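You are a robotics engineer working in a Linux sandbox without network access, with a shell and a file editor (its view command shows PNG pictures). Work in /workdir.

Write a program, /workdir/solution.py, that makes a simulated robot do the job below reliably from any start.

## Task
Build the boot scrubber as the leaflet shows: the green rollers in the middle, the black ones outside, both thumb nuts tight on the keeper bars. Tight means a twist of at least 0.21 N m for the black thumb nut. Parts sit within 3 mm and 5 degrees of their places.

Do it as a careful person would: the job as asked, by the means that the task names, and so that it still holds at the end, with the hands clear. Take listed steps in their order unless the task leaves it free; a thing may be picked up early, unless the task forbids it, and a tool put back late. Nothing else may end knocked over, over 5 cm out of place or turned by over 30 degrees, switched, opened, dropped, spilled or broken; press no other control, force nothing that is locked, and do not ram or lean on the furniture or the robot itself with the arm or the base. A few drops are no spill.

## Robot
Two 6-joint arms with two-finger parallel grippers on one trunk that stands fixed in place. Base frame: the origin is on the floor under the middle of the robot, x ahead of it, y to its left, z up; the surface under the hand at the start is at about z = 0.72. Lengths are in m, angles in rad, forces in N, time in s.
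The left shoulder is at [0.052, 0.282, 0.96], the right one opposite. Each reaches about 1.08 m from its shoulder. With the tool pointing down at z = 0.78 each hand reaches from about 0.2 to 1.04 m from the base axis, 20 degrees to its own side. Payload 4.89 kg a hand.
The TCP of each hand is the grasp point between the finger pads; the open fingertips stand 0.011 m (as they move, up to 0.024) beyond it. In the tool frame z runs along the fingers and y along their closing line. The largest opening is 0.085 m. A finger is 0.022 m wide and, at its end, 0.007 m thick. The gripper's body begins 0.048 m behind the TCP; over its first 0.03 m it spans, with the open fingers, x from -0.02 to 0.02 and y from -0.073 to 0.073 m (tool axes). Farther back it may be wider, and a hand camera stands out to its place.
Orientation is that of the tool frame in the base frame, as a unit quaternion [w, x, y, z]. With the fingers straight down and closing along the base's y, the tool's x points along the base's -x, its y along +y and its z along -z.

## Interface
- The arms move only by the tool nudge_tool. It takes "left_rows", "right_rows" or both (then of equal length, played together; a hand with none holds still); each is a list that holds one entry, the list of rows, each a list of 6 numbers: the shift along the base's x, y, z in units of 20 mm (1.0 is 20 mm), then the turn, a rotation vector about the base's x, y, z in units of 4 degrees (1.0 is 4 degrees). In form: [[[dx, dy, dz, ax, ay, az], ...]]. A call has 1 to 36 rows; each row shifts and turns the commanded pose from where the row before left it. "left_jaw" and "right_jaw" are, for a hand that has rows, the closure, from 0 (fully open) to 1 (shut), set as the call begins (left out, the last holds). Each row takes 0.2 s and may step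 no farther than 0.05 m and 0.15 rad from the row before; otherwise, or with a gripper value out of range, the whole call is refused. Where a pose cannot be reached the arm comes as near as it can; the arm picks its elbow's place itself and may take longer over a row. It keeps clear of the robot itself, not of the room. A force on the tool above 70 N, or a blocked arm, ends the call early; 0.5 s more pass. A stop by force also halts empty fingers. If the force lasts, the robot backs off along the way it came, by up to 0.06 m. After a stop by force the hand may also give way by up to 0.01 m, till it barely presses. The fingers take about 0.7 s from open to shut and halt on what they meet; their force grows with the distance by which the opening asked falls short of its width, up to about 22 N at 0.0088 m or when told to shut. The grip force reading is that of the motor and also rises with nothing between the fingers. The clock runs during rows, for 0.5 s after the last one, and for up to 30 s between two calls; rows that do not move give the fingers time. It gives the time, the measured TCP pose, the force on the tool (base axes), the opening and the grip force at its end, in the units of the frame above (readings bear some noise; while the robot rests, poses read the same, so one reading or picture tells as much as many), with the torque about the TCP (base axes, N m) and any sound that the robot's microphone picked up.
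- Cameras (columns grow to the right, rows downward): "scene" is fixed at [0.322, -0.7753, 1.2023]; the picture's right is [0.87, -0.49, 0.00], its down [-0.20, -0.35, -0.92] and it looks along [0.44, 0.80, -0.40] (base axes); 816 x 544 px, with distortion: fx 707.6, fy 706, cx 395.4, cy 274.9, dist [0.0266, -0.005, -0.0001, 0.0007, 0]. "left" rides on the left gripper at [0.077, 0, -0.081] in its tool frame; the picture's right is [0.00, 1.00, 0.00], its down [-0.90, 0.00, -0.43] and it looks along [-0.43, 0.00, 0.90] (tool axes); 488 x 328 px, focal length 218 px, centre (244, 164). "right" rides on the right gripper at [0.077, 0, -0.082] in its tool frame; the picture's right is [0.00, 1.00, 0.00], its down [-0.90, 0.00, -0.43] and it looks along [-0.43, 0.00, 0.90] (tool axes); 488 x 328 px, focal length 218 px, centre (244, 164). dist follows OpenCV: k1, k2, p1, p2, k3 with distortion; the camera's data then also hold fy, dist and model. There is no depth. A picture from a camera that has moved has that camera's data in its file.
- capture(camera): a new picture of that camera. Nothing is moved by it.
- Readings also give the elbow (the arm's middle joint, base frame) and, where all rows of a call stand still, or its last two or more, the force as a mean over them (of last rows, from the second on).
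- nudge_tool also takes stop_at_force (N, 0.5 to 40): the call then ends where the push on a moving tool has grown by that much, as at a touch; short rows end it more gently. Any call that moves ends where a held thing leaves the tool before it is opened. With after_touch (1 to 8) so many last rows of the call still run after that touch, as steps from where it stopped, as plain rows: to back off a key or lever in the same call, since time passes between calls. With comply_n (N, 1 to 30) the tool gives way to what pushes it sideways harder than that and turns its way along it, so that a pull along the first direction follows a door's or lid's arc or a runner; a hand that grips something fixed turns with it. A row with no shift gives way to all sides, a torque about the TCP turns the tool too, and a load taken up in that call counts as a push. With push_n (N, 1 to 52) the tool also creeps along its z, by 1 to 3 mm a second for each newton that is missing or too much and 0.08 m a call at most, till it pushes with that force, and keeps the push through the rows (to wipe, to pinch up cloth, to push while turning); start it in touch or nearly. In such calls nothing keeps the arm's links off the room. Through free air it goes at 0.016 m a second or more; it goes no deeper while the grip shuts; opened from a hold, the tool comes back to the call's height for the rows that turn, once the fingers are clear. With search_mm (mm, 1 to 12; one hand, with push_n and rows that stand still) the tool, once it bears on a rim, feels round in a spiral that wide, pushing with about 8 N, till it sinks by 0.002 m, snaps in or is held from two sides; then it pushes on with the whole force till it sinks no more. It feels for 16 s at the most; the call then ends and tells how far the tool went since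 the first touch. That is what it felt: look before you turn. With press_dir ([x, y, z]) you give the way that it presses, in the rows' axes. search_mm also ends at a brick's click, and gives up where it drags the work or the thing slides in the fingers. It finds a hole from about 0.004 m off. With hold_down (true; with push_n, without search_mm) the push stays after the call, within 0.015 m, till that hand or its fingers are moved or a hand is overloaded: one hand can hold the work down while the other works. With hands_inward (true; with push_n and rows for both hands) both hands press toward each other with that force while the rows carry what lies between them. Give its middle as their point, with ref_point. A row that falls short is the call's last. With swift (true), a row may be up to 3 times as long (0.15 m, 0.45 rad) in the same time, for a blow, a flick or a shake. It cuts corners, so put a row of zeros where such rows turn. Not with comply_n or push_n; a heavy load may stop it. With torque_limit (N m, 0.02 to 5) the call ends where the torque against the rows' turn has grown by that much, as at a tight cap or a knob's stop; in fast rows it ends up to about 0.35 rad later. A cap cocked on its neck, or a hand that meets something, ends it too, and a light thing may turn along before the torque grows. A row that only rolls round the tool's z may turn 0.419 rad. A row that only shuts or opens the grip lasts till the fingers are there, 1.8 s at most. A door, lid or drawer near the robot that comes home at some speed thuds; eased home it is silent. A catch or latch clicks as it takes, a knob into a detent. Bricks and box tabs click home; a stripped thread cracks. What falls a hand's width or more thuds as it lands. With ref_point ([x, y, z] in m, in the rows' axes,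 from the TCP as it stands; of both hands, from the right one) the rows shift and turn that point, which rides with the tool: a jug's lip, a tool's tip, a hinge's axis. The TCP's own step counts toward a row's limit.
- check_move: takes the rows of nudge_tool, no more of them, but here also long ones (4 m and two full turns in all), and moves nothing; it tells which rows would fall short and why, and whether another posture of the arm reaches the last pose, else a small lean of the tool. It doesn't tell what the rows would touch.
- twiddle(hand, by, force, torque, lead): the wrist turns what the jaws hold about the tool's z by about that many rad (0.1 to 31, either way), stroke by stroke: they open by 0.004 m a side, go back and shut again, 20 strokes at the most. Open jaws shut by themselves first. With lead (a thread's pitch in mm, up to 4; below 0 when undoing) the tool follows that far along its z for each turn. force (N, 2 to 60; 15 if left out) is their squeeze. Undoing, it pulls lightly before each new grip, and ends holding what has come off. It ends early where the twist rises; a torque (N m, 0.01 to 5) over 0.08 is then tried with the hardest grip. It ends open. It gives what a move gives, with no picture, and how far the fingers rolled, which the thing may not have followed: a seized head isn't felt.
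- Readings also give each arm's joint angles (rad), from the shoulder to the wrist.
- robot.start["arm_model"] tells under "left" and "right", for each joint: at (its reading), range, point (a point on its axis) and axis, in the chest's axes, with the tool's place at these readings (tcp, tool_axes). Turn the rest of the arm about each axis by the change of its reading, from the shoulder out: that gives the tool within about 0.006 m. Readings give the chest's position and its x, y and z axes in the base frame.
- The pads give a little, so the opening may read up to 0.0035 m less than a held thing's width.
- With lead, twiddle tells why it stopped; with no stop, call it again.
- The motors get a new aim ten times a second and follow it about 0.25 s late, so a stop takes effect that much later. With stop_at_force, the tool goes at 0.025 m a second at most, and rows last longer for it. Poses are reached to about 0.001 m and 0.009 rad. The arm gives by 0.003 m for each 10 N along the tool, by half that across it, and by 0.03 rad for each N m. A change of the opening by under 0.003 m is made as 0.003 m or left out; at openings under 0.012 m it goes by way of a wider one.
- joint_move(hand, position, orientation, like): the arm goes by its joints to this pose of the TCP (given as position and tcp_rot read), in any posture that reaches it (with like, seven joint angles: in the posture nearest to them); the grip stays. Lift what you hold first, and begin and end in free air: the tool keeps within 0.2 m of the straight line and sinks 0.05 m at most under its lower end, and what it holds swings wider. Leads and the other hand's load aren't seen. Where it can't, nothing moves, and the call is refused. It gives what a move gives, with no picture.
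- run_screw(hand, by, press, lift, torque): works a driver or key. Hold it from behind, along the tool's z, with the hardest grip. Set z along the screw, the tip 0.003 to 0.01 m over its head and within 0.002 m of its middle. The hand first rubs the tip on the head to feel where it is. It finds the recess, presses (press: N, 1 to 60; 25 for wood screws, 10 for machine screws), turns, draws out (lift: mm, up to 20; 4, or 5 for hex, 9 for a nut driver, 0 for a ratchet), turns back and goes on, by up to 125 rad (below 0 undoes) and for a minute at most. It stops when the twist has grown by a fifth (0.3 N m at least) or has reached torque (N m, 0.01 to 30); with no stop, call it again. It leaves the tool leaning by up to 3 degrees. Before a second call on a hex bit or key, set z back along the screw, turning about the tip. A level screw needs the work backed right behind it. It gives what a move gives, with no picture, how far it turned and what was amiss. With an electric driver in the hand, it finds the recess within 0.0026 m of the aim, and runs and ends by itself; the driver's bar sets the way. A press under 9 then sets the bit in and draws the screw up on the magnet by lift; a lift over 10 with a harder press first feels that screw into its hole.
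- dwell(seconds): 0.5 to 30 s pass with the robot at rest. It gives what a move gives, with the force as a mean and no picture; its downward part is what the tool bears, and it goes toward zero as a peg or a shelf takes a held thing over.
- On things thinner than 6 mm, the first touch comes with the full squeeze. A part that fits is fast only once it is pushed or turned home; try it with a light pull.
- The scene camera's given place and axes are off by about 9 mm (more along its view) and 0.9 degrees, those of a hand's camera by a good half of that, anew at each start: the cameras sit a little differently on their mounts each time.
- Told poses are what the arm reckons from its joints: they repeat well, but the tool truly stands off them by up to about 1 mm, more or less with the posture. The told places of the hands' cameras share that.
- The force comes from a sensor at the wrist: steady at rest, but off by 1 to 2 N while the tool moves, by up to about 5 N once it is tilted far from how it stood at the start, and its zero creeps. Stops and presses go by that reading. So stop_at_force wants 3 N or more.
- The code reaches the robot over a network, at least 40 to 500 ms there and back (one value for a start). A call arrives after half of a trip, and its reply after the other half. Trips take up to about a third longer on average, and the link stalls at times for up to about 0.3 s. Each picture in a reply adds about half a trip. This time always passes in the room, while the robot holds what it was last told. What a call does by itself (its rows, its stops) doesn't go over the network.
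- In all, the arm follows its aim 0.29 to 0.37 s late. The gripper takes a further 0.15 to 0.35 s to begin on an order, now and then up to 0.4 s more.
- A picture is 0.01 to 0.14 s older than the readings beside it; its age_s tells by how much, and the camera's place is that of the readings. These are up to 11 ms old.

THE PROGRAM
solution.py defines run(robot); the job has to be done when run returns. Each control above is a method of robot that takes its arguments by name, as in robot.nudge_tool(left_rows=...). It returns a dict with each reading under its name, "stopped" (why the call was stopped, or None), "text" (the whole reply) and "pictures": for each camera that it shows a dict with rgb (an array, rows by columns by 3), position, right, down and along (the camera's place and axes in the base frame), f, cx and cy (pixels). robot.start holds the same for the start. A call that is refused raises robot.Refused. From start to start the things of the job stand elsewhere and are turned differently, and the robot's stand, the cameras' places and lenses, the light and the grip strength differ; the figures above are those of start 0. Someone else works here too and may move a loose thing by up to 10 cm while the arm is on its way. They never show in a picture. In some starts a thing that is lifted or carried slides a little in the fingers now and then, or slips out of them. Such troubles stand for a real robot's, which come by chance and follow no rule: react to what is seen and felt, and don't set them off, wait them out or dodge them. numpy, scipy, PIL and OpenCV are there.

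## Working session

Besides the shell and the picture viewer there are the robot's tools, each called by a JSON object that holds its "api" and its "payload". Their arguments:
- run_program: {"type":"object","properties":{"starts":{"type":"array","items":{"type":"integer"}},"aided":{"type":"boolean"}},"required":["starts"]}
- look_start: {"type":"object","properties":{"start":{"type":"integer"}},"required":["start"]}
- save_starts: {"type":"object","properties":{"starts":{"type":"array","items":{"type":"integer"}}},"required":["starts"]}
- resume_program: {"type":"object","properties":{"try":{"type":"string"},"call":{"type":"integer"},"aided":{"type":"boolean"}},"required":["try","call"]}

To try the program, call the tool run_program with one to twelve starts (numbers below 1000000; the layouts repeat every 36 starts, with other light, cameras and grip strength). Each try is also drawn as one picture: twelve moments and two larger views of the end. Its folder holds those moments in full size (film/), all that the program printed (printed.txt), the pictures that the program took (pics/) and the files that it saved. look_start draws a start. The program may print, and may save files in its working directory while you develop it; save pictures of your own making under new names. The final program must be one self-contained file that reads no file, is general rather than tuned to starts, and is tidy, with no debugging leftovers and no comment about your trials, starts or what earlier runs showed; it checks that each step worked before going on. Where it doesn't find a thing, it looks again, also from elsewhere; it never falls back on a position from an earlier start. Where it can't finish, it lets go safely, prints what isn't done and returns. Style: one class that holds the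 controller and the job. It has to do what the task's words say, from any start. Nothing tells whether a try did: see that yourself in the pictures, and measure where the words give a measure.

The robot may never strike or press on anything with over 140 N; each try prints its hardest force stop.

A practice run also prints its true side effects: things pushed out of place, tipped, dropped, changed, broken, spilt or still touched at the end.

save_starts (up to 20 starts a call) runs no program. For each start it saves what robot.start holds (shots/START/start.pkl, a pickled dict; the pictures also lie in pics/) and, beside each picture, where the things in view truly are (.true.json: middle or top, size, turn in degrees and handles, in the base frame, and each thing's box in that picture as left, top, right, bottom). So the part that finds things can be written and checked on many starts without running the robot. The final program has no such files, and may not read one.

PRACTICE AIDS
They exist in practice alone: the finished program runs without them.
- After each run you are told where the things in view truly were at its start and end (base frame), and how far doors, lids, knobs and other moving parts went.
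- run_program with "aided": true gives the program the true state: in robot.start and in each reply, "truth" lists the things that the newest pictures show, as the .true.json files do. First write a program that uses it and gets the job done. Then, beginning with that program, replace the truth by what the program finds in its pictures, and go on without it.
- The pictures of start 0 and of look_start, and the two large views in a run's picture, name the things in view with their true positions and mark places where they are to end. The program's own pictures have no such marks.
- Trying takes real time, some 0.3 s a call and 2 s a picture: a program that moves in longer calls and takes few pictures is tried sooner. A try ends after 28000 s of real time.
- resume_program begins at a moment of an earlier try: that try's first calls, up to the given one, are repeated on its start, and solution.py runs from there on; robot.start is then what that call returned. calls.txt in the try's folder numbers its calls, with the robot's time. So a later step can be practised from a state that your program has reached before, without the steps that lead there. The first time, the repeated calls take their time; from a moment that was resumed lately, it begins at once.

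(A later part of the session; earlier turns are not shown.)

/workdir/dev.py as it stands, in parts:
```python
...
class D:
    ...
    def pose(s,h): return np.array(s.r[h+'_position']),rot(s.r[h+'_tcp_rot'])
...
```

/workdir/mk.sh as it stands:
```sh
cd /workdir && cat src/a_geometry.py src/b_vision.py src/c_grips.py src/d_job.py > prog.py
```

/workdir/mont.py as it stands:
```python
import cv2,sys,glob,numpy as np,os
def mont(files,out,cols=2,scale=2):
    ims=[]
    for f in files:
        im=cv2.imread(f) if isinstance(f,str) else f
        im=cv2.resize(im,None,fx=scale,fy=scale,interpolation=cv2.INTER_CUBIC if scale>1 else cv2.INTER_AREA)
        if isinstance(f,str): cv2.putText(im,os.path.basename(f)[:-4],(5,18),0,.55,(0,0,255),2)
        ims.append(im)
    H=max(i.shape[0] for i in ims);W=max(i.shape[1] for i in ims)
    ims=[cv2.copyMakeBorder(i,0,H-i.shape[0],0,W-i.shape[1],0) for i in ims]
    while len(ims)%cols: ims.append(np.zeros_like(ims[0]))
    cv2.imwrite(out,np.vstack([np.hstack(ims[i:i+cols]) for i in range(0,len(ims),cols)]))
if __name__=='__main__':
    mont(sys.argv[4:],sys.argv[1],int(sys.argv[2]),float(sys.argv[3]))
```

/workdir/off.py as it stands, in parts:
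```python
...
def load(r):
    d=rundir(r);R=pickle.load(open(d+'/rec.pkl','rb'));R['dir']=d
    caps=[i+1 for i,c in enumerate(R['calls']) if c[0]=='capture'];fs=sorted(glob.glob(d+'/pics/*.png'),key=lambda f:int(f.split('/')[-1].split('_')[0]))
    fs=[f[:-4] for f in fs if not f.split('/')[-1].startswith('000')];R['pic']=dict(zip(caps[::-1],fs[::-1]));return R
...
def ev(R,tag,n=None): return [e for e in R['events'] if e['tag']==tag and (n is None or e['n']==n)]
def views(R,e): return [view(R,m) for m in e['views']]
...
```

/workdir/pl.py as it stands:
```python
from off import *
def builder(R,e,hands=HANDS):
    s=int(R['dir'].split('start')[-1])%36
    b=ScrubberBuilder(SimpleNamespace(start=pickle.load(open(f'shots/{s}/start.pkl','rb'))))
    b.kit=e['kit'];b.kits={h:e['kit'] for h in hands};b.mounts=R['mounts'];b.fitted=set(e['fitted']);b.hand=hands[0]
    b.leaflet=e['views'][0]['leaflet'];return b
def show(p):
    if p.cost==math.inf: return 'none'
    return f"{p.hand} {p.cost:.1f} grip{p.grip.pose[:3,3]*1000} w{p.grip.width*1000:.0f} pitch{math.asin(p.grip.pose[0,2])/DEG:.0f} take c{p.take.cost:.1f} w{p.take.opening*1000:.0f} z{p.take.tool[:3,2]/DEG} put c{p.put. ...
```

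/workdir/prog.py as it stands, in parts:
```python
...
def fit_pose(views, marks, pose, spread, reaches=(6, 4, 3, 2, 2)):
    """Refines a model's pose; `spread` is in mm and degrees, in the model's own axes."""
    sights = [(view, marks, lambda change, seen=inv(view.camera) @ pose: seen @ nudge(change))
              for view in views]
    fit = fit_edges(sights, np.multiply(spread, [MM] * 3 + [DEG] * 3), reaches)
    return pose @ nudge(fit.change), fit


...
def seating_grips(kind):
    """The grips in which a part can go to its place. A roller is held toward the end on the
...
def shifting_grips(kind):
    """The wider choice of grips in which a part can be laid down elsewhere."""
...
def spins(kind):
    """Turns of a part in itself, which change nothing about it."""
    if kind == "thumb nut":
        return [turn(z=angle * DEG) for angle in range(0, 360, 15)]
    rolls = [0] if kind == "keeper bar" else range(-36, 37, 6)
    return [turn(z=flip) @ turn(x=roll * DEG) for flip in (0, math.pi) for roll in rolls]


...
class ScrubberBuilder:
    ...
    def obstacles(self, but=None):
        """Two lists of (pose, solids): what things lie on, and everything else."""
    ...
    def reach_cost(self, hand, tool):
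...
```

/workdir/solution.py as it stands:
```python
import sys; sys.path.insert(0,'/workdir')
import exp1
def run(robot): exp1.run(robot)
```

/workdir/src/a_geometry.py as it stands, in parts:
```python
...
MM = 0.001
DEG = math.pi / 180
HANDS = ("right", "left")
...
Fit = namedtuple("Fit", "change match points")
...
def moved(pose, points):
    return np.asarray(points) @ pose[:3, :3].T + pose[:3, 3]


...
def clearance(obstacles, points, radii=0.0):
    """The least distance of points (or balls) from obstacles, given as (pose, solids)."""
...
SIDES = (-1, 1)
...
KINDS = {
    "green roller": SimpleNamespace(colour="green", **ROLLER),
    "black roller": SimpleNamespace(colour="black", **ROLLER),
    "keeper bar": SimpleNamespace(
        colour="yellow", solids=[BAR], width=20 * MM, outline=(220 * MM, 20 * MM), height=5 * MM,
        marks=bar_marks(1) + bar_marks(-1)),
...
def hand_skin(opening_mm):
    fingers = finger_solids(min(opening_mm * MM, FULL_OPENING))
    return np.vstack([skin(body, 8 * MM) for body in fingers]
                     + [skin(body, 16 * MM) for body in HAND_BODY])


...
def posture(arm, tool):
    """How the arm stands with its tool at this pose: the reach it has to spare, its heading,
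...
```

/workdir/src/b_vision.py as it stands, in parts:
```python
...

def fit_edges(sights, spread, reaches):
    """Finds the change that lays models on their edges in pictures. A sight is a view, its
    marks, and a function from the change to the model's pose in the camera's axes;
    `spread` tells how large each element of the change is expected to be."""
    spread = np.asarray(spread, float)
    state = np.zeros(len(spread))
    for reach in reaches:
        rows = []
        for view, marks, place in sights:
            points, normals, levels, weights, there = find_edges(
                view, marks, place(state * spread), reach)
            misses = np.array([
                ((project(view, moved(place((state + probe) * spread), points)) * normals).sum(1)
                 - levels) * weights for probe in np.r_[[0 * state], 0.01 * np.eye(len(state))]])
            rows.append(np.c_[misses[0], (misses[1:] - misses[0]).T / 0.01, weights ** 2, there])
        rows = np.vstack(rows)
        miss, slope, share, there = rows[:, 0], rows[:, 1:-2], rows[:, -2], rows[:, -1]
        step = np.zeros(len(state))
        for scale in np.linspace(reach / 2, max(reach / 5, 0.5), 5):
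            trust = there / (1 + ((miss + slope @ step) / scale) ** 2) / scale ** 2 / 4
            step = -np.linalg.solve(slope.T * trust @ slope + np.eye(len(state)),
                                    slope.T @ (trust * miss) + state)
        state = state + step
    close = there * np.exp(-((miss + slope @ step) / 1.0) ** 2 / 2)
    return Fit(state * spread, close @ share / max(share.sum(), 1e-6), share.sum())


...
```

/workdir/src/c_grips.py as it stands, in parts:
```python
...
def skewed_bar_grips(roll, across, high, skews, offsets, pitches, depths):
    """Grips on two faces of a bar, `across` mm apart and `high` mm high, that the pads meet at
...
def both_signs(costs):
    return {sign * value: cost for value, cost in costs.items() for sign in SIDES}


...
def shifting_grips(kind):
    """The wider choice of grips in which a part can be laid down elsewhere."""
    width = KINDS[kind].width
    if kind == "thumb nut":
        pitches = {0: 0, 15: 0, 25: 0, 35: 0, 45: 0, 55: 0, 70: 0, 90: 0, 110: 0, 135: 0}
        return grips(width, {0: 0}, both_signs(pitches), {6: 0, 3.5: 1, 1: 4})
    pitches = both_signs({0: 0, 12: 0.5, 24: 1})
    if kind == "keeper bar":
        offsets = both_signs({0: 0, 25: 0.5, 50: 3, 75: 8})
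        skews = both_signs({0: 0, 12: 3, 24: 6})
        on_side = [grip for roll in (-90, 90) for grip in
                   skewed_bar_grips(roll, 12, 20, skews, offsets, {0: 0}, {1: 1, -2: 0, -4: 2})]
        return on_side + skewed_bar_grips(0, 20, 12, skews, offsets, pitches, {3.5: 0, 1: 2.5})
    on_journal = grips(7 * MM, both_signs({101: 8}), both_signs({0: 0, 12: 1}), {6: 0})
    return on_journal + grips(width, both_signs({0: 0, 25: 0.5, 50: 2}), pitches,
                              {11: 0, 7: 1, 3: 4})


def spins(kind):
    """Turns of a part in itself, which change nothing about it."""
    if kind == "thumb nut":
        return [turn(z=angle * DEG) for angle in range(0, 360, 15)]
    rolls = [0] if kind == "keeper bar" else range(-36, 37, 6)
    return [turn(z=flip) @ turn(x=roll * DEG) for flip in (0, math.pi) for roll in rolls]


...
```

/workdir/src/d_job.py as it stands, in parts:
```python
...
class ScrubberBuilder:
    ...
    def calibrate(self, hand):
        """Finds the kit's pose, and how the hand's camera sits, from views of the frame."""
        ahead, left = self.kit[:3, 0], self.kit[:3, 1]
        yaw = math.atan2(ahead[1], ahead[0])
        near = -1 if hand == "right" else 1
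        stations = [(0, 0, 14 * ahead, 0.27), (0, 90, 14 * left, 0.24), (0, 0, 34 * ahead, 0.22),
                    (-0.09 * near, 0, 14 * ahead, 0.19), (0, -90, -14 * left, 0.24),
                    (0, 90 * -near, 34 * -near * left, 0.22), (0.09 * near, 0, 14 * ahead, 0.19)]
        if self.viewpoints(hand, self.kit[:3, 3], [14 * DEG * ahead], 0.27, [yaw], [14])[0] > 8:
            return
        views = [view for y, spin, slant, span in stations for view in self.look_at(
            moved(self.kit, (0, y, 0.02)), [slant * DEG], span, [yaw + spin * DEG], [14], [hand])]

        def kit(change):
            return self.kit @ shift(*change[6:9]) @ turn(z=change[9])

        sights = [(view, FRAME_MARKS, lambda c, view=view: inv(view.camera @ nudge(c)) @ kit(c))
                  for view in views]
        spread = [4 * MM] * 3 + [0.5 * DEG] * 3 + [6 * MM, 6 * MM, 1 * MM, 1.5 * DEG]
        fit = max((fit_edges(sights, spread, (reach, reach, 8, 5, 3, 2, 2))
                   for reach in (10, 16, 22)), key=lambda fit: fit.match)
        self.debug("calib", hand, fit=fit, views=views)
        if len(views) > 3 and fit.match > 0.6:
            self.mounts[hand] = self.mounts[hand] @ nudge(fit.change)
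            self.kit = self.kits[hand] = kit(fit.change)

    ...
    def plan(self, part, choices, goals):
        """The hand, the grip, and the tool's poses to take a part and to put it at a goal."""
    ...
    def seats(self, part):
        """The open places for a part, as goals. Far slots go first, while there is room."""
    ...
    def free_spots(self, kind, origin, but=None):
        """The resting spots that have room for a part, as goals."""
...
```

```bash
cd /workdir && grep -h calib runs/0*/log.txt | sed 's/  */ /g' | cut -c1-130 && python3 - <<'E'
def sub(f,a,b,n=1):
    s=open(f).read();assert s.count(a)>=1,(f,a);assert n==0 or s.count(a)==n,(f,a,s.count(a));open(f,'w').write(s.replace(a,b))
B='src/b_vision.py';D='src/d_job.py'
sub(B,'def fit_edges(sights, spread, reaches):','def fit_edges(sights, spread, reaches, guess=0.0):')
sub(B,'    state = np.zeros(len(spread))\n','    state = guess / spread\n')
sub(D,'''        spread = [4 * MM] * 3 + [0.5 * DEG] * 3 + [6 * MM, 6 * MM, 1 * MM, 1.5 * DEG]
        fit = max((fit_edges(sights, spread, (reach, reach, 8, 5, 3, 2, 2))
                   for reach in (10, 16, 22)), key=lambda fit: fit.match)
''','''        spread = np.multiply([4, 4, 8, 0.5, 0.5, 0.5, 6, 6, 1, 1.5],
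                             [MM] * 3 + [DEG] * 3 + [MM] * 3 + [DEG])
        fit = Fit(None, 0, 0)
        for x, y, depth, reach in itertools.product((0, 7, -7), (0, 7, -7), (0, 12, -12), (10, 18)):
            if fit.match < 0.85:
                guess = np.array([0, 0, depth, 0, 0, 0, x, y, 0, 0]) * MM
                fit = max(fit, fit_edges(sights, spread, (reach, reach, 8, 5, 3, 2, 2), guess),
                          key=lambda fit: fit.match)
''')
sub(D,'fit.match > 0.6:\n            self.mounts','fit.match > 0.7:\n            self.mounts')
E
sh mk.sh; cat > t7.py <<'E'
from pl import *
import time,copy
for r,kind in (('015_start2','green roller'),('015_start31','keeper bar')):
    R=load(r)
    E=[e for e in ev(R,'inspect') if e['a'][0]==kind and e['pose'][0,3]>.95]
    print(r,[e['n'] for e in E])
    e=E[0];b=builder(R,e)
    for k,v in e.get('snap',{}).items(): setattr(b,k,copy.deepcopy(v))
    b.kits={h:b.kit for h in HANDS}
    print([(p.kind[:2],(inv(b.kit)@p.pose)[:3,3].round(3)) for p in b.loose],b.fitted)
    L=[p for p in b.loose if norm(p.pose[:3,3]-e['pose'][:3,3])<.01]
    part=L[0] if L else SimpleNamespace(kind=kind,pose=e['pose']);part.pose=e['pose']
    t=time.process_time();p=b.plan(part,seating_grips(kind),b.seats(part));print(show(p),time.process_time()-t)
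    t=time.process_time();p=b.plan(part,shifting_grips(kind),b.free_spots(kind,part.pose[:3,3],part));print(show(p),time.process_time()-t)
    if p.cost<99: print((inv(b.kit)@p.put.note[0])[:3].round(3)*1000,p.grip.slack)
E
python3 t7.py
```

```text
 22 t39 r calib right m0.94 n783 d[ 2.7 -1.9 -0.9][ 0. -0.1 -0.7] kit[-2.1 4.6 0.9] -0.04 views 7
 44 t76 l calib left m0.95 n769 d[ 2.1 -3. -2.4][-0.5 -0.2 -0. ] kit[-0.3 -0.1 -0.2] 0.04 views 7
 22 t42 r calib right m0.94 n772 d[ 3.1 0.8 -4.7][ 0.1 0.2 -0.2] kit[ 2.1 0.7 0.2] 0.04 views 7
 44 t82 l calib left m0.94 n773 d[-4.2 1.2 5.4][-0.1 0.3 0.3] kit[ 0.4 -0.9 -0.2] -0.01 views 7
 22 t45 r calib right m0.92 n778 d[ 3.5 -2.8 -4.9][ 0.1 -0.5 -0.2] kit[-2.3 -0.5 -0.2] -0.05 views 7
 44 t88 l calib left m0.94 n779 d[-1.3 -3.4 -2.1][ 0.7 0.3 -0.3] kit[ 0.3 -0.2 0.4] -0.02 views 7
 22 t36 r calib right m0.94 n772 d[ 6.1 -1. 0.7][-0. 0.3 -0.6] kit[-2.2 5.1 0.1] -0.09 views 7
 44 t69 l calib left m0.94 n778 d[ 3.2 -2.9 -1.5][ 0.4 0.1 -0.5] kit[ 0.3 -0.6 0.6] -0.06 views 7
 22 t42 r calib right m0.93 n771 d[-2.5 8. 5.8][ 0.1 -0. -0.3] kit[ 7.8 4.8 0.3] 0.03 views 7
 44 t83 l calib left m0.94 n768 d[-2.4 1.2 -0.1][ 0.2 0.7 -0. ] kit[-0.8 -0.7 0.5] -0.11 views 7
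 22 t36 r calib right m0.93 n833 d[ 1.4 0.8 -18.3][-0.1 0.3 0.4] kit[ 2.5 -5. 0.2] -1.97 views 7
 44 t71 l calib left m0.94 n763 d[ 0.1 1.6 -3.2][-0.3 0.1 0.1] kit[ 0.9 1.4 0.8] 0.11 views 7
 22 t43 r calib right m0.40 n776 d[-2.9 6.2 9.9][-0.4 0. -0.1] kit[ 7.5 1.6 1.1] 1.39 views 7
 44 t88 l calib left m0.94 n762 d[ 0.9 3. 1.4][ 0.6 -0.7 -0. ] kit[ 8.1 0.3 0.1] 1.80 views 7
 22 t37 r calib right m0.94 n827 d[ 2.4 0.3 -10.2][-0.1 -0.1 0.4] kit[-2.1 -5.4 0.1] -0.07 views 7
 44 t71 l calib left m0.95 n774 d[ 4.8 -2.7 -2.4][ 0.4 -0.5 0.3] kit[ 0.4 0.2 -0.1] 0.07 views 7
 22 t41 r calib right m0.94 n777 d[ 2.7 -1.5 -2.2][-0.3 -0.3 -0.5] kit[-1.3 0.3 0.7] -0.07 views 7
 44 t78 l calib left m0.94 n764 d[-1.9 -1.1 -1.3][-0.5 0.1 -0.3] kit[-1.3 -0.6 0.9] 0.03 views 7
015_start2 [99, 129, 180, 252, 324, 375, 405, 435, 465, 494, 524, 554, 605, 635, 664, 694, 787, 838]
[] {'far green roller'}
none 0.6440070450000001
left 18.8 grip[-101.     0.    18.5] w7 pitch0 take c6.5 w12 z[ 23.3   1.  -52.3] put c3.8 w16 lean0 None 1.3552219329999997
[[1000.   -0.    0.   -0.]
 [  -0. 1000.    0.  310.]
 [   0.    0. 1000.   18.]] 0.0
015_start31 [218, 354, 382, 411, 439, 468, 496, 525, 553, 582, 610, 639, 667, 696, 724, 753, 781, 810, 838, 867, 895, 924, 952]
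[] {'near green roller', 'far green roller', 'far black roller', 'near black roller'}
none 0.002154691999999958
none 0.3297613130000001
```

```bash
cd /workdir && cat > t8.py <<'E'
from pl import *
R=load('015_start31');kind='keeper bar'
e=[e for e in ev(R,'inspect') if e['a'][0]==kind and e['pose'][0,3]>.95][0];b=builder(R,e)
P=e['pose'];print((P*[1,1,1,1000])[:3].round(2).tolist(),(inv(b.kit)@b.leaflet)[:3,3]*1000,math.atan2(b.leaflet[1,0],b.leaflet[0,0])/DEG)
part=SimpleNamespace(kind=kind,pose=P);ground,others=b.obstacles()
rows=[]
for g in shifting_grips(kind):
    for h in HANDS:
        for sp in spins(kind):
            T=P@sp@g.pose
            if T[2,2]>-.45: continue
            st=posture(b.arms[h],T);pts=moved(T,hand_skin(round(g.width*1000+5)))
            rows.append((st.spare*1000,h,(T[:3,3]*1000).round(),(T[:3,2]/DEG).round(),st.roll,b.reach_cost(h,T),clearance(ground,pts)*1000,clearance(others,pts)*1000,clearance(ground+others,st.links,LINK_RADII)*1000))
rows.sort(key=lambda r:-r[0])
print(len(rows))
for r in rows[:60:3]: print('%.0f %s %s %s roll %.1f reach %.1f ground %.1f others %.1f links %.0f'%r)
print(len(b.free_spots(kind,P[:3,3])))
E
python3 t8.py
```

```text
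[[0.09, 0.0, 1.0, 987.23], [1.0, 0.0, -0.09, 71.53], [-0.0, 1.0, -0.0, 731.21]] [234.   22.1 -11.8] 6.92756999652507
420
53 left [983. 147. 757.] [ 23.  -2. -52.] roll 1.6 reach 1.8 ground 7.5 others 3.2 links 50
52 left [983. 147. 755.] [ 23.  -2. -52.] roll -1.5 reach 1.7 ground 5.7 others 2.5 links 50
47 left [980. 122. 757.] [ 23.  -2. -52.] roll 1.7 reach 1.8 ground 5.6 others 3.3 links 50
46 left [981. 122. 755.] [ 23.  -2. -52.] roll -1.5 reach 1.7 ground 5.5 others 2.8 links 50
41 left [978.  98. 757.] [ 23.  -2. -52.] roll 1.7 reach 1.8 ground 3.4 others -4.9 links 50
40 left [979.  97. 755.] [ 23.  -2. -52.] roll -1.5 reach 1.7 ground 4.2 others -4.1 links 50
34 left [976.  73. 757.] [ 23.  -2. -52.] roll 1.7 reach 2.1 ground 1.1 others -4.7 links 50
33 left [977.  73. 755.] [ 23.  -2. -52.] roll -1.4 reach 2.1 ground 2.0 others -4.5 links 50
26 left [973.  48. 757.] [ 23.  -2. -52.] roll 1.7 reach 2.5 ground -0.7 others -4.0 links 50
25 left [974.  48. 755.] [ 23.  -2. -52.] roll -1.4 reach 2.5 ground -0.3 others -4.2 links 50
17 left [971.  23. 757.] [ 23.  -2. -52.] roll 1.8 reach 2.9 ground -0.6 others -6.0 links 50
17 left [972.  23. 755.] [ 23.  -2. -52.] roll -1.4 reach 2.9 ground -2.5 others -6.2 links 50
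8 left [969.  -2. 757.] [ 23.  -2. -52.] roll 1.8 reach inf ground -0.6 others -8.1 links 50
8 left [970.  -2. 755.] [ 23.  -2. -52.] roll -1.4 reach inf ground -2.4 others -8.1 links 50
6 left [988. 147. 759.] [ 12.  -1. -56.] roll 1.6 reach inf ground 11.2 others 15.1 links 50
6 left [989. 147. 757.] [ 12.  -1. -56.] roll -1.5 reach inf ground 9.7 others 14.3 links 50
3 right [969.  -2. 757.] [ 23.  -2. -52.] roll 1.2 reach inf ground -0.6 others -8.1 links 50
2 right [970.  -2. 755.] [ 23.  -2. -52.] roll -2.0 reach inf ground -2.4 others -8.1 links 50
1 left [986. 122. 759.] [ 12.  -1. -56.] roll 1.7 reach inf ground 9.3 others 14.6 links 50
1 left [986. 122. 757.] [ 12.  -1. -56.] roll -1.5 reach inf ground 8.7 others 14.5 links 50
66
```

```bash
cd /workdir && cat > ed.py <<'E'
def sub(f,a,b,n=1):
    s=open(f).read();assert s.count(a)>=1,(f,a);assert n==0 or s.count(a)==n,(f,a,s.count(a));open(f,'w').write(s.replace(a,b))
A='src/a_geometry.py';B='src/b_vision.py';C='src/c_grips.py';D='src/d_job.py'
E
python3 - <<'E'
from ed import *
sub(C,'''        skews = both_signs({0: 0, 12: 3, 24: 6})
        on_side = [grip for roll in (-90, 90) for grip in
                   skewed_bar_grips(roll, 12, 20, skews, offsets, {0: 0}, {1: 1, -2: 0, -4: 2})]
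        return on_side + skewed_bar_grips(0, 20, 12, skews, offsets, pitches, {3.5: 0, 1: 2.5})
''','''        on_side = [grip for s in SIDES for grip in skewed_bar_grips(
            s * 90, 12, 20, {0: 0, -s * 12: 3, -s * 24: 6}, offsets, {0: 0}, {1: 1, -2: 0, -4: 2})]
        return on_side + skewed_bar_grips(0, 20, 12, both_signs({0: 0, 12: 3, 24: 6}), offsets,
                                          pitches, {3.5: 0, 1: 2.5})
''')
sub(C,'''    rolls = [0] if kind == "keeper bar" else range(-36, 37, 6)''','''    rolls = (0, 180) if kind == "keeper bar" else range(-36, 37, 6)''')
E
sh mk.sh; python3 t7.py | grep -v '^015'; printf "import sys; sys.path.insert(0,'/workdir')\nimport devrun\ndef run(robot): devrun.run(robot)\n" > solution.py
```

```text
[] {'far green roller'}
none 0.6565596450000001
left 18.8 grip[-101.     0.    18.5] w7 pitch0 take c6.5 w12 z[ 23.3   1.  -52.3] put c3.8 w16 lean0 None 1.3689099730000003
[[1000.   -0.    0.   -0.]
 [  -0. 1000.    0.  310.]
 [   0.    0. 1000.   18.]] 0.0
[] {'near green roller', 'near black roller', 'far black roller', 'far green roller'}
none 0.003230963000000031
left 20.6 grip[-50.   24.1  10.7] w19 pitch0 take c3.8 w29 z[ 23.2  -2.2 -52.3] put c7.3 w28 lean24 None 0.3560928940000001
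[[1000.   -0.    0.  -20.]
 [   0.  743. -669.  295.]
 [   0.  669.  743.   11.]] 0.007097278353227217
```

{"api": "run_program", "payload": {"starts": [2,23,31,4,7,13,22,24,30,32,35,11], "aided": true}}

```text
start 2: the program ran to its end; ended at 113 s after 57 calls; force stops 0; side effects: none; picture: runs/017_start2/film.png
truly, at the start (base frame, m): black brush roller middle [0.873, 0.156, 0.754], turned 0.0 degrees; green brush roller middle [1.035, 0.073, 0.738], turned -89.0 degrees; green brush roller middle [0.873, -0.176, 0.754], turned 0.0 degrees; black brush roller middle [0.873, -0.238, 0.754], turned 0.0 degrees; yellow keeper bar middle [0.79, 0.303, 0.738], turned -76.0 degrees; yellow keeper bar middle [0.873, -0.3, 0.738], turned -90.0 degrees; black thumb nut middle [0.938, 0.364, 0.74], turned 180.0 degrees; black thumb nut middle [0.908, -0.381, 0.74], turned -88.0 degrees; boot scrubber frame middle [0.873, -0.01, 0.763], turned -90.0 degrees; boot scrubber kit board middle [0.863, -0.01, 0.739], turned -90.0 degrees; blue work t-shirt middle [0.955, 0.502, 0.774], its own corners (two of the hem, then the upper outer ends) [[0.994, 0.581, 0.722], [0.953, 0.537, 0.721], [0.901, 0.586, 0.746], [0.937, 0.58, 0.721]], the middle of its top edge [0.947, 0.486, 0.813], 10% lying open
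truly, at the end (base frame, m): black brush roller middle [0.873, 0.156, 0.754], turned 0.0 degrees; green brush roller middle [1.035, 0.073, 0.738], turned -89.0 degrees; green brush roller middle [0.873, -0.176, 0.754], turned 0.0 degrees; black brush roller middle [0.873, -0.238, 0.754], turned 0.0 degrees; yellow keeper bar middle [0.79, 0.303, 0.738], turned -76.0 degrees; yellow keeper bar middle [0.873, -0.3, 0.738], turned -90.0 degrees; black thumb nut middle [0.938, 0.364, 0.74], turned 180.0 degrees; black thumb nut middle [0.908, -0.381, 0.74], turned -88.0 degrees; boot scrubber frame middle [0.873, -0.01, 0.763], turned -90.0 degrees; boot scrubber kit board middle [0.863, -0.01, 0.739], turned -90.0 degrees; boot scrubber leaflet middle [1.213, 0.047, 0.853], turned -90.0 degrees
/workdir/prog.py:420: RuntimeWarning: invalid value encountered in divide
  state = guess / spread
/workdir/prog.py:370: RuntimeWarning: invalid value encountered in cast
  count = np.clip(np.round(length / 3), 1, 80).astype(int)
CRASH
[] 0 {}

start 23: the program ran to its end; ended at 61 s after 34 calls; force stops 0; side effects: none; picture: runs/017_start23/film.png
truly, at the start (base frame, m): black brush roller middle [0.472, 0.551, 0.754], turned 45.0 degrees; green brush roller middle [0.428, 0.595, 0.754], turned 45.0 degrees; green brush roller middle [0.706, 0.316, 0.754], turned 45.0 degrees; black brush roller middle [0.75, 0.272, 0.754], turned 45.0 degrees; yellow keeper bar middle [0.303, 0.589, 0.738], turned -47.0 degrees; yellow keeper bar middle [0.794, 0.228, 0.738], turned -45.0 degrees; black thumb nut middle [0.463, 0.767, 0.73], turned 139.0 degrees; black thumb nut middle [0.911, 0.247, 0.74], turned -132.0 degrees; boot scrubber frame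 middle [0.589, 0.433, 0.763], turned -45.0 degrees; boot scrubber kit board middle [0.582, 0.426, 0.739], turned -45.0 degrees
truly, at the end (base frame, m): black brush roller middle [0.472, 0.551, 0.754], turned 45.0 degrees; green brush roller middle [0.428, 0.595, 0.754], turned 45.0 degrees; green brush roller middle [0.706, 0.316, 0.754], turned 45.0 degrees; black brush roller middle [0.75, 0.272, 0.754], turned 45.0 degrees; yellow keeper bar middle [0.303, 0.589, 0.738], turned -47.0 degrees; yellow keeper bar middle [0.794, 0.228, 0.738], turned -45.0 degrees; black thumb nut middle [0.463, 0.767, 0.73], turned 139.0 degrees; black thumb nut middle [0.911, 0.247, 0.74], turned -132.0 degrees; boot scrubber leaflet middle [0.809, 0.638, 0.853], turned -50.0 degrees; boot scrubber frame middle [0.589, 0.433, 0.763], turned -45.0 degrees; boot scrubber kit board middle [0.582, 0.426, 0.739], turned -45.0 degrees
/workdir/prog.py:420: RuntimeWarning: invalid value encountered in divide
  state = guess / spread
/workdir/prog.py:370: RuntimeWarning: invalid value encountered in cast
  count = np.clip(np.round(length / 3), 1, 80).astype(int)
CRASH
[] 0 {}

start 31: the program ran to its end; ended at 89 s after 57 calls; force stops 0; side effects: none; picture: runs/017_start31/film.png
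truly, at the start (base frame, m): black brush roller middle [0.823, 0.156, 0.754], turned 0.0 degrees; green brush roller middle [0.865, 0.258, 0.75], turned 14.0 degrees; green brush roller middle [0.823, -0.176, 0.754], turned 0.0 degrees; black brush roller middle [0.823, -0.238, 0.754], turned 0.0 degrees; yellow keeper bar middle [0.988, 0.071, 0.73], turned -5.0 degrees; yellow keeper bar middle [0.823, -0.3, 0.738], turned -90.0 degrees; black thumb nut middle [0.938, 0.331, 0.74], turned 89.0 degrees; black thumb nut middle [0.844, -0.37, 0.74], turned 69.0 degrees; blue work t-shirt middle [0.905, 0.502, 0.774], its own corners (two of the hem, then the upper outer ends) [[0.944, 0.581, 0.722], [0.903, 0.537, 0.721], [0.851, 0.586, 0.746], [0.887, 0.58, 0.721]], the middle of its top edge [0.897, 0.486, 0.813], 10% lying open; boot scrubber frame middle [0.823, -0.01, 0.763], turned -90.0 degrees; boot scrubber kit board middle [0.813, -0.01, 0.739], turned -90.0 degrees
truly, at the end (base frame, m): black brush roller middle [0.823, 0.156, 0.754], turned 0.0 degrees; green brush roller middle [0.865, 0.258, 0.75], turned 14.0 degrees; green brush roller middle [0.823, -0.176, 0.754], turned 0.0 degrees; black brush roller middle [0.823, -0.238, 0.754], turned 0.0 degrees; yellow keeper bar middle [0.988, 0.071, 0.73], turned -5.0 degrees; yellow keeper bar middle [0.823, -0.3, 0.738], turned -90.0 degrees; black thumb nut middle [0.938, 0.331, 0.74], turned 89.0 degrees; black thumb nut middle [0.844, -0.37, 0.74], turned 69.0 degrees; boot scrubber frame middle [0.823, -0.01, 0.763], turned -90.0 degrees; boot scrubber kit board middle [0.813, -0.01, 0.739], turned -90.0 degrees; boot scrubber leaflet middle [1.149, 0.018, 0.853], turned -82.0 degrees
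/workdir/prog.py:420: RuntimeWarning: invalid value encountered in divide
  state = guess / spread
/workdir/prog.py:370: RuntimeWarning: invalid value encountered in cast
  count = np.clip(np.round(length / 3), 1, 80).astype(int)
CRASH
[] 0 {}

start 4: the program ran to its end; ended at 100 s after 57 calls; force stops 0; side effects: none; picture: runs/017_start4/film.png
truly, at the start (base frame, m): black brush roller middle [0.723, 0.106, 0.754], turned 0.0 degrees; green brush roller middle [0.723, 0.168, 0.754], turned 0.0 degrees; green brush roller middle [0.723, -0.226, 0.754], turned 0.0 degrees; black brush roller middle [0.723, -0.288, 0.754], turned 0.0 degrees; yellow keeper bar middle [0.682, 0.271, 0.738], turned 103.0 degrees; yellow keeper bar middle [0.723, -0.35, 0.738], turned -90.0 degrees; black thumb nut middle [0.842, 0.326, 0.73], turned -100.0 degrees; black thumb nut middle [0.823, -0.458, 0.728], turned -154.0 degrees; boot scrubber frame middle [0.723, -0.06, 0.763], turned -90.0 degrees; boot scrubber kit board middle [0.713, -0.06, 0.739], turned -90.0 degrees; blue work t-shirt middle [0.805, 0.452, 0.774], its own corners (two of the hem, then the upper outer ends) [[0.844, 0.531, 0.722], [0.803, 0.488, 0.721], [0.751, 0.536, 0.746], [0.787, 0.53, 0.721]], the middle of its top edge [0.797, 0.436, 0.813], 10% lying open; boot scrubber leaflet middle [1.008, -0.011, 0.853], turned -100.0 degrees
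truly, at the end (base frame, m): black brush roller middle [0.723, 0.106, 0.754], turned 0.0 degrees; green brush roller middle [0.723, 0.168, 0.754], turned 0.0 degrees; green brush roller middle [0.723, -0.226, 0.754], turned 0.0 degrees; black brush roller middle [0.723, -0.288, 0.754], turned 0.0 degrees; yellow keeper bar middle [0.682, 0.271, 0.738], turned 103.0 degrees; yellow keeper bar middle [0.723, -0.35, 0.738], turned -90.0 degrees; black thumb nut middle [0.842, 0.326, 0.73], turned -100.0 degrees; black thumb nut middle [0.823, -0.458, 0.728], turned -154.0 degrees; boot scrubber frame middle [0.723, -0.06, 0.763], turned -90.0 degrees; boot scrubber leaflet middle [1.008, -0.011, 0.853], turned -100.0 degrees; boot scrubber kit board middle [0.713, -0.06, 0.739], turned -90.0 degrees
/workdir/prog.py:420: RuntimeWarning: invalid value encountered in divide
  state = guess / spread
/workdir/prog.py:370: RuntimeWarning: invalid value encountered in cast
  count = np.clip(np.round(length / 3), 1, 80).astype(int)
CRASH
[] 0 {}

start 7: the program ran to its end; ended at 88 s after 57 calls; force stops 0; side effects: none; picture: runs/017_start7/film.png
truly, at the start (base frame, m): black brush roller middle [0.723, 0.156, 0.754], turned 0.0 degrees; green brush roller middle [0.723, 0.218, 0.754], turned 0.0 degrees; green brush roller middle [0.878, -0.47, 0.739], turned 7.0 degrees; black brush roller middle [0.723, -0.238, 0.754], turned 0.0 degrees; yellow keeper bar middle [0.723, 0.28, 0.738], turned -90.0 degrees; yellow keeper bar middle [0.734, -0.288, 0.738], turned 89.0 degrees; black thumb nut middle [0.857, 0.325, 0.74], turned 44.0 degrees; black thumb nut middle [0.724, -0.421, 0.728], turned -48.0 degrees; boot scrubber frame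 middle [0.723, -0.01, 0.763], turned -90.0 degrees; boot scrubber kit board middle [0.713, -0.01, 0.739], turned -90.0 degrees; blue work t-shirt middle [0.805, 0.502, 0.774], its own corners (two of the hem, then the upper outer ends) [[0.844, 0.581, 0.722], [0.803, 0.538, 0.721], [0.751, 0.586, 0.746], [0.787, 0.58, 0.721]], the middle of its top edge [0.797, 0.486, 0.813], 10% lying open
truly, at the end (base frame, m): black brush roller middle [0.723, 0.156, 0.754], turned 0.0 degrees; green brush roller middle [0.723, 0.218, 0.754], turned 0.0 degrees; green brush roller middle [0.878, -0.47, 0.739], turned 7.0 degrees; black brush roller middle [0.723, -0.238, 0.754], turned 0.0 degrees; yellow keeper bar middle [0.723, 0.28, 0.738], turned -90.0 degrees; yellow keeper bar middle [0.734, -0.288, 0.738], turned 89.0 degrees; black thumb nut middle [0.857, 0.325, 0.74], turned 44.0 degrees; black thumb nut middle [0.724, -0.421, 0.728], turned -48.0 degrees; boot scrubber leaflet middle [1.026, -0.056, 0.853], turned -95.0 degrees; boot scrubber frame middle [0.723, -0.01, 0.763], turned -90.0 degrees; boot scrubber kit board middle [0.713, -0.01, 0.739], turned -90.0 degrees
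/workdir/prog.py:420: RuntimeWarning: invalid value encountered in divide
  state = guess / spread
/workdir/prog.py:370: RuntimeWarning: invalid value encountered in cast
  count = np.clip(np.round(length / 3), 1, 80).astype(int)
CRASH
[] 0 {}

start 13: the program ran to its end; ended at 93 s after 57 calls; force stops 0; side effects: none; picture: runs/017_start13/film.png
truly, at the start (base frame, m): black brush roller middle [0.773, 0.106, 0.754], turned 0.0 degrees; green brush roller middle [0.773, 0.168, 0.754], turned 0.0 degrees; green brush roller middle [0.773, -0.226, 0.754], turned 0.0 degrees; black brush roller middle [0.773, -0.288, 0.754], turned 0.0 degrees; yellow keeper bar middle [0.71, 0.298, 0.738], turned -94.0 degrees; yellow keeper bar middle [0.83, -0.353, 0.738], turned 94.0 degrees; black thumb nut middle [0.922, 0.235, 0.73], turned -96.0 degrees; black thumb nut middle [0.856, -0.426, 0.74], turned -32.0 degrees; boot scrubber frame middle [0.773, -0.06, 0.763], turned -90.0 degrees; boot scrubber kit board middle [0.763, -0.06, 0.739], turned -90.0 degrees; blue work t-shirt middle [0.855, 0.452, 0.774], its own corners (two of the hem, then the upper outer ends) [[0.894, 0.531, 0.722], [0.853, 0.487, 0.721], [0.801, 0.536, 0.746], [0.837, 0.53, 0.721]], the middle of its top edge [0.847, 0.436, 0.813], 10% lying open
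truly, at the end (base frame, m): black brush roller middle [0.773, 0.106, 0.754], turned 0.0 degrees; green brush roller middle [0.773, 0.168, 0.754], turned 0.0 degrees; green brush roller middle [0.773, -0.226, 0.754], turned 0.0 degrees; black brush roller middle [0.773, -0.288, 0.754], turned 0.0 degrees; yellow keeper bar middle [0.71, 0.298, 0.738], turned -94.0 degrees; yellow keeper bar middle [0.83, -0.353, 0.738], turned 94.0 degrees; black thumb nut middle [0.922, 0.235, 0.73], turned -96.0 degrees; black thumb nut middle [0.856, -0.426, 0.74], turned -32.0 degrees; boot scrubber frame middle [0.773, -0.06, 0.763], turned -90.0 degrees; boot scrubber kit board middle [0.763, -0.06, 0.739], turned -90.0 degrees; boot scrubber leaflet middle [1.12, -0.083, 0.853], turned -91.0 degrees
/workdir/prog.py:420: RuntimeWarning: invalid value encountered in divide
  state = guess / spread
/workdir/prog.py:370: RuntimeWarning: invalid value encountered in cast
  count = np.clip(np.round(length / 3), 1, 80).astype(int)
CRASH
[] 0 {}

start 22: the program ran to its end; ended at 104 s after 57 calls; force stops 0; side effects: none; picture: runs/017_start22/film.png
truly, at the start (base frame, m): black brush roller middle [0.723, 0.206, 0.754], turned 0.0 degrees; green brush roller middle [0.723, 0.268, 0.754], turned 0.0 degrees; green brush roller middle [0.723, -0.126, 0.754], turned 0.0 degrees; black brush roller middle [0.723, -0.188, 0.754], turned 0.0 degrees; yellow keeper bar middle [0.753, 0.371, 0.738], turned -109.0 degrees; yellow keeper bar middle [0.723, -0.25, 0.738], turned -90.0 degrees; black thumb nut middle [0.877, 0.26, 0.728], turned -61.0 degrees; black thumb nut middle [0.733, -0.345, 0.733], turned -156.0 degrees; boot scrubber frame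 middle [0.723, 0.04, 0.763], turned -90.0 degrees; boot scrubber kit board middle [0.713, 0.04, 0.739], turned -90.0 degrees; blue work t-shirt middle [0.805, 0.552, 0.774], its own corners (two of the hem, then the upper outer ends) [[0.844, 0.631, 0.722], [0.803, 0.588, 0.721], [0.751, 0.636, 0.746], [0.787, 0.63, 0.721]], the middle of its top edge [0.797, 0.536, 0.813], 10% lying open
truly, at the end (base frame, m): black brush roller middle [0.723, 0.206, 0.754], turned 0.0 degrees; green brush roller middle [0.723, 0.268, 0.754], turned 0.0 degrees; green brush roller middle [0.723, -0.126, 0.754], turned 0.0 degrees; black brush roller middle [0.723, -0.188, 0.754], turned 0.0 degrees; yellow keeper bar middle [0.753, 0.371, 0.738], turned -109.0 degrees; yellow keeper bar middle [0.723, -0.25, 0.738], turned -90.0 degrees; black thumb nut middle [0.877, 0.26, 0.728], turned -61.0 degrees; black thumb nut middle [0.733, -0.345, 0.733], turned -156.0 degrees; boot scrubber frame middle [0.723, 0.04, 0.763], turned -90.0 degrees; boot scrubber kit board middle [0.713, 0.04, 0.739], turned -90.0 degrees; boot scrubber leaflet middle [1.073, 0.063, 0.853], turned -88.0 degrees
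/workdir/prog.py:420: RuntimeWarning: invalid value encountered in divide
  state = guess / spread
/workdir/prog.py:370: RuntimeWarning: invalid value encountered in cast
  count = np.clip(np.round(length / 3), 1, 80).astype(int)
CRASH
[] 0 {}

start 24: the program ran to its end; ended at 110 s after 57 calls; force stops 0; side effects: none; picture: runs/017_start24/film.png
truly, at the start (base frame, m): black brush roller middle [0.823, 0.106, 0.754], turned 0.0 degrees; green brush roller middle [0.823, 0.168, 0.754], turned 0.0 degrees; green brush roller middle [0.823, -0.226, 0.754], turned 0.0 degrees; black brush roller middle [0.823, -0.288, 0.754], turned 0.0 degrees; yellow keeper bar middle [0.823, 0.23, 0.738], turned -90.0 degrees; yellow keeper bar middle [0.823, -0.35, 0.738], turned -90.0 degrees; black thumb nut middle [0.847, 0.278, 0.74], turned 122.0 degrees; black thumb nut middle [0.769, -0.444, 0.734], turned -9.0 degrees; boot scrubber frame middle [0.823, -0.06, 0.763], turned -90.0 degrees; boot scrubber kit board middle [0.813, -0.06, 0.739], turned -90.0 degrees
truly, at the end (base frame, m): black brush roller middle [0.823, 0.106, 0.754], turned 0.0 degrees; green brush roller middle [0.823, 0.168, 0.754], turned 0.0 degrees; green brush roller middle [0.823, -0.226, 0.754], turned 0.0 degrees; black brush roller middle [0.823, -0.288, 0.754], turned 0.0 degrees; yellow keeper bar middle [0.823, 0.23, 0.738], turned -90.0 degrees; yellow keeper bar middle [0.823, -0.35, 0.738], turned -90.0 degrees; black thumb nut middle [0.847, 0.278, 0.74], turned 122.0 degrees; black thumb nut middle [0.769, -0.444, 0.734], turned -9.0 degrees; boot scrubber frame middle [0.823, -0.06, 0.763], turned -90.0 degrees; boot scrubber kit board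 middle [0.813, -0.06, 0.739], turned -90.0 degrees; boot scrubber leaflet middle [1.122, -0.021, 0.853], turned -95.0 degrees
/workdir/prog.py:420: RuntimeWarning: invalid value encountered in divide
  state = guess / spread
/workdir/prog.py:370: RuntimeWarning: invalid value encountered in cast
  count = np.clip(np.round(length / 3), 1, 80).astype(int)
CRASH
[] 0 {}

start 30: the program ran to its end; ended at 88 s after 57 calls; force stops 0; side effects: none; picture: runs/017_start30/film.png
truly, at the start (base frame, m): black brush roller middle [0.773, 0.106, 0.754], turned 0.0 degrees; green brush roller middle [0.773, 0.168, 0.754], turned 0.0 degrees; green brush roller middle [0.933, -0.26, 0.739], turned 88.0 degrees; black brush roller middle [0.773, -0.288, 0.754], turned 0.0 degrees; yellow keeper bar middle [0.747, 0.227, 0.738], turned -96.0 degrees; yellow keeper bar middle [0.773, -0.35, 0.738], turned -90.0 degrees; black thumb nut middle [0.841, 0.302, 0.74], turned 48.0 degrees; black thumb nut middle [0.78, -0.48, 0.728], turned -91.0 degrees; boot scrubber frame middle [0.773, -0.06, 0.763], turned -90.0 degrees; boot scrubber kit board middle [0.763, -0.06, 0.739], turned -90.0 degrees; blue work t-shirt middle [0.855, 0.452, 0.774], its own corners (two of the hem, then the upper outer ends) [[0.894, 0.531, 0.722], [0.853, 0.487, 0.721], [0.801, 0.536, 0.746], [0.837, 0.53, 0.721]], the middle of its top edge [0.847, 0.436, 0.813], 10% lying open
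truly, at the end (base frame, m): black brush roller middle [0.773, 0.106, 0.754], turned 0.0 degrees; green brush roller middle [0.773, 0.168, 0.754], turned 0.0 degrees; green brush roller middle [0.933, -0.26, 0.739], turned 88.0 degrees; black brush roller middle [0.773, -0.288, 0.754], turned 0.0 degrees; yellow keeper bar middle [0.747, 0.227, 0.738], turned -96.0 degrees; yellow keeper bar middle [0.773, -0.35, 0.738], turned -90.0 degrees; black thumb nut middle [0.841, 0.302, 0.74], turned 48.0 degrees; black thumb nut middle [0.78, -0.48, 0.728], turned -91.0 degrees; boot scrubber frame middle [0.773, -0.06, 0.763], turned -90.0 degrees; boot scrubber kit board middle [0.763, -0.06, 0.739], turned -90.0 degrees; boot scrubber leaflet middle [1.099, -0.05, 0.853], turned -91.0 degrees
/workdir/prog.py:420: RuntimeWarning: invalid value encountered in divide
  state = guess / spread
/workdir/prog.py:370: RuntimeWarning: invalid value encountered in cast
  count = np.clip(np.round(length / 3), 1, 80).astype(int)
CRASH
[] 0 {}

start 32: the program ran to its end; ended at 92 s after 57 calls; force stops 0; side effects: none; picture: runs/017_start32/film.png
truly, at the start (base frame, m): black brush roller middle [0.773, 0.106, 0.754], turned 0.0 degrees; green brush roller middle [0.773, 0.168, 0.754], turned 0.0 degrees; green brush roller middle [0.773, -0.226, 0.754], turned 0.0 degrees; black brush roller middle [0.773, -0.288, 0.754], turned 0.0 degrees; yellow keeper bar middle [0.773, 0.23, 0.738], turned -90.0 degrees; yellow keeper bar middle [0.773, -0.35, 0.738], turned -90.0 degrees; black thumb nut middle [0.752, 0.33, 0.734], turned 178.0 degrees; black thumb nut middle [0.804, -0.419, 0.74], turned 24.0 degrees; blue work t-shirt middle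 [0.855, 0.452, 0.774], its own corners (two of the hem, then the upper outer ends) [[0.894, 0.531, 0.722], [0.853, 0.487, 0.721], [0.801, 0.536, 0.746], [0.837, 0.53, 0.721]], the middle of its top edge [0.847, 0.436, 0.813], 10% lying open; boot scrubber frame middle [0.773, -0.06, 0.763], turned -90.0 degrees; boot scrubber kit board middle [0.763, -0.06, 0.739], turned -90.0 degrees
truly, at the end (base frame, m): black brush roller middle [0.773, 0.106, 0.754], turned 0.0 degrees; green brush roller middle [0.773, 0.168, 0.754], turned 0.0 degrees; green brush roller middle [0.773, -0.226, 0.754], turned 0.0 degrees; black brush roller middle [0.773, -0.288, 0.754], turned 0.0 degrees; yellow keeper bar middle [0.773, 0.23, 0.738], turned -90.0 degrees; yellow keeper bar middle [0.773, -0.35, 0.738], turned -90.0 degrees; black thumb nut middle [0.752, 0.33, 0.734], turned 178.0 degrees; black thumb nut middle [0.804, -0.419, 0.74], turned 24.0 degrees; boot scrubber frame middle [0.773, -0.06, 0.763], turned -90.0 degrees; boot scrubber leaflet middle [1.075, -0.082, 0.853], turned -87.0 degrees; boot scrubber kit board middle [0.763, -0.06, 0.739], turned -90.0 degrees
/workdir/prog.py:420: RuntimeWarning: invalid value encountered in divide
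  state = guess / spread
/workdir/prog.py:370: RuntimeWarning: invalid value encountered in cast
  count = np.clip(np.round(length / 3), 1, 80).astype(int)
CRASH
[] 0 {}

start 35: the program ran to its end; ended at 94 s after 57 calls; force stops 0; side effects: none; picture: runs/017_start35/film.png
truly, at the start (base frame, m): black brush roller middle [0.823, 0.206, 0.754], turned 0.0 degrees; green brush roller middle [0.823, 0.268, 0.754], turned 0.0 degrees; green brush roller middle [0.823, -0.126, 0.754], turned 0.0 degrees; black brush roller middle [0.823, -0.188, 0.754], turned 0.0 degrees; yellow keeper bar middle [0.907, 0.383, 0.738], turned -78.0 degrees; yellow keeper bar middle [0.902, -0.256, 0.738], turned 91.0 degrees; black thumb nut middle [0.98, 0.251, 0.728], turned 140.0 degrees; black thumb nut middle [0.82, -0.349, 0.73], turned -13.0 degrees; boot scrubber frame middle [0.823, 0.04, 0.763], turned -90.0 degrees; boot scrubber kit board middle [0.813, 0.04, 0.739], turned -90.0 degrees
truly, at the end (base frame, m): black brush roller middle [0.823, 0.206, 0.754], turned 0.0 degrees; green brush roller middle [0.823, 0.268, 0.754], turned 0.0 degrees; green brush roller middle [0.823, -0.126, 0.754], turned 0.0 degrees; black brush roller middle [0.823, -0.188, 0.754], turned 0.0 degrees; yellow keeper bar middle [0.907, 0.383, 0.738], turned -78.0 degrees; yellow keeper bar middle [0.902, -0.256, 0.738], turned 91.0 degrees; black thumb nut middle [0.98, 0.251, 0.728], turned 140.0 degrees; black thumb nut middle [0.82, -0.349, 0.73], turned -13.0 degrees; boot scrubber frame middle [0.823, 0.04, 0.763], turned -90.0 degrees; boot scrubber kit board middle [0.813, 0.04, 0.739], turned -90.0 degrees; boot scrubber leaflet middle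 [1.182, 0.087, 0.853], turned -90.0 degrees
/workdir/prog.py:420: RuntimeWarning: invalid value encountered in divide
  state = guess / spread
/workdir/prog.py:370: RuntimeWarning: invalid value encountered in cast
  count = np.clip(np.round(length / 3), 1, 80).astype(int)
CRASH
[] 0 {}

start 11: the program ran to its end; ended at 102 s after 57 calls; force stops 0; side effects: none; picture: runs/017_start11/film.png
truly, at the start (base frame, m): black brush roller middle [0.823, 0.156, 0.754], turned 0.0 degrees; green brush roller middle [0.823, 0.218, 0.754], turned 0.0 degrees; green brush roller middle [0.823, -0.176, 0.754], turned 0.0 degrees; black brush roller middle [0.823, -0.238, 0.754], turned 0.0 degrees; yellow keeper bar middle [0.935, 0.265, 0.738], turned -91.0 degrees; yellow keeper bar middle [0.823, -0.3, 0.738], turned -90.0 degrees; black thumb nut middle [0.869, 0.361, 0.74], turned 25.0 degrees; black thumb nut middle [0.852, -0.344, 0.74], turned 48.0 degrees; blue work t-shirt middle [0.905, 0.502, 0.774], its own corners (two of the hem, then the upper outer ends) [[0.944, 0.581, 0.722], [0.903, 0.537, 0.721], [0.851, 0.586, 0.746], [0.887, 0.58, 0.721]], the middle of its top edge [0.897, 0.486, 0.813], 10% lying open
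truly, at the end (base frame, m): black brush roller middle [0.823, 0.156, 0.754], turned 0.0 degrees; green brush roller middle [0.823, 0.218, 0.754], turned 0.0 degrees; green brush roller middle [0.823, -0.176, 0.754], turned 0.0 degrees; black brush roller middle [0.823, -0.238, 0.754], turned 0.0 degrees; yellow keeper bar middle [0.935, 0.265, 0.738], turned -91.0 degrees; yellow keeper bar middle [0.823, -0.3, 0.738], turned -90.0 degrees; black thumb nut middle [0.869, 0.361, 0.74], turned 25.0 degrees; black thumb nut middle [0.852, -0.344, 0.74], turned 48.0 degrees; boot scrubber frame middle [0.823, -0.01, 0.763], turned -90.0 degrees; boot scrubber kit board middle [0.813, -0.01, 0.739], turned -90.0 degrees; boot scrubber leaflet middle [1.174, -0.033, 0.853], turned -93.0 degrees
/workdir/prog.py:420: RuntimeWarning: invalid value encountered in divide
  state = guess / spread
/workdir/prog.py:370: RuntimeWarning: invalid value encountered in cast
  count = np.clip(np.round(length / 3), 1, 80).astype(int)
CRASH
[] 0 {}
```

```bash
cd /workdir && python3 - <<'E'
from ed import *
sub(B,'    state = guess / spread\n','    state = guess / np.maximum(spread, 1e-9)\n')
E
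sh mk.sh; python3 - <<'E'
from off import *
R=load('015_start2');e=ev(R,'inspect')[0];print(fit_pose(views(R,e),KINDS[e['a'][0]].marks,e['pose'],(5,5,8,0,4,3))[1])
E
rm -rf runs/017*
```

```text
Fit(change=array([-0.,  0., -0.,  0., -0.,  0.]), match=np.float64(0.7545084398095758), points=np.float64(139.22378458339418))
```

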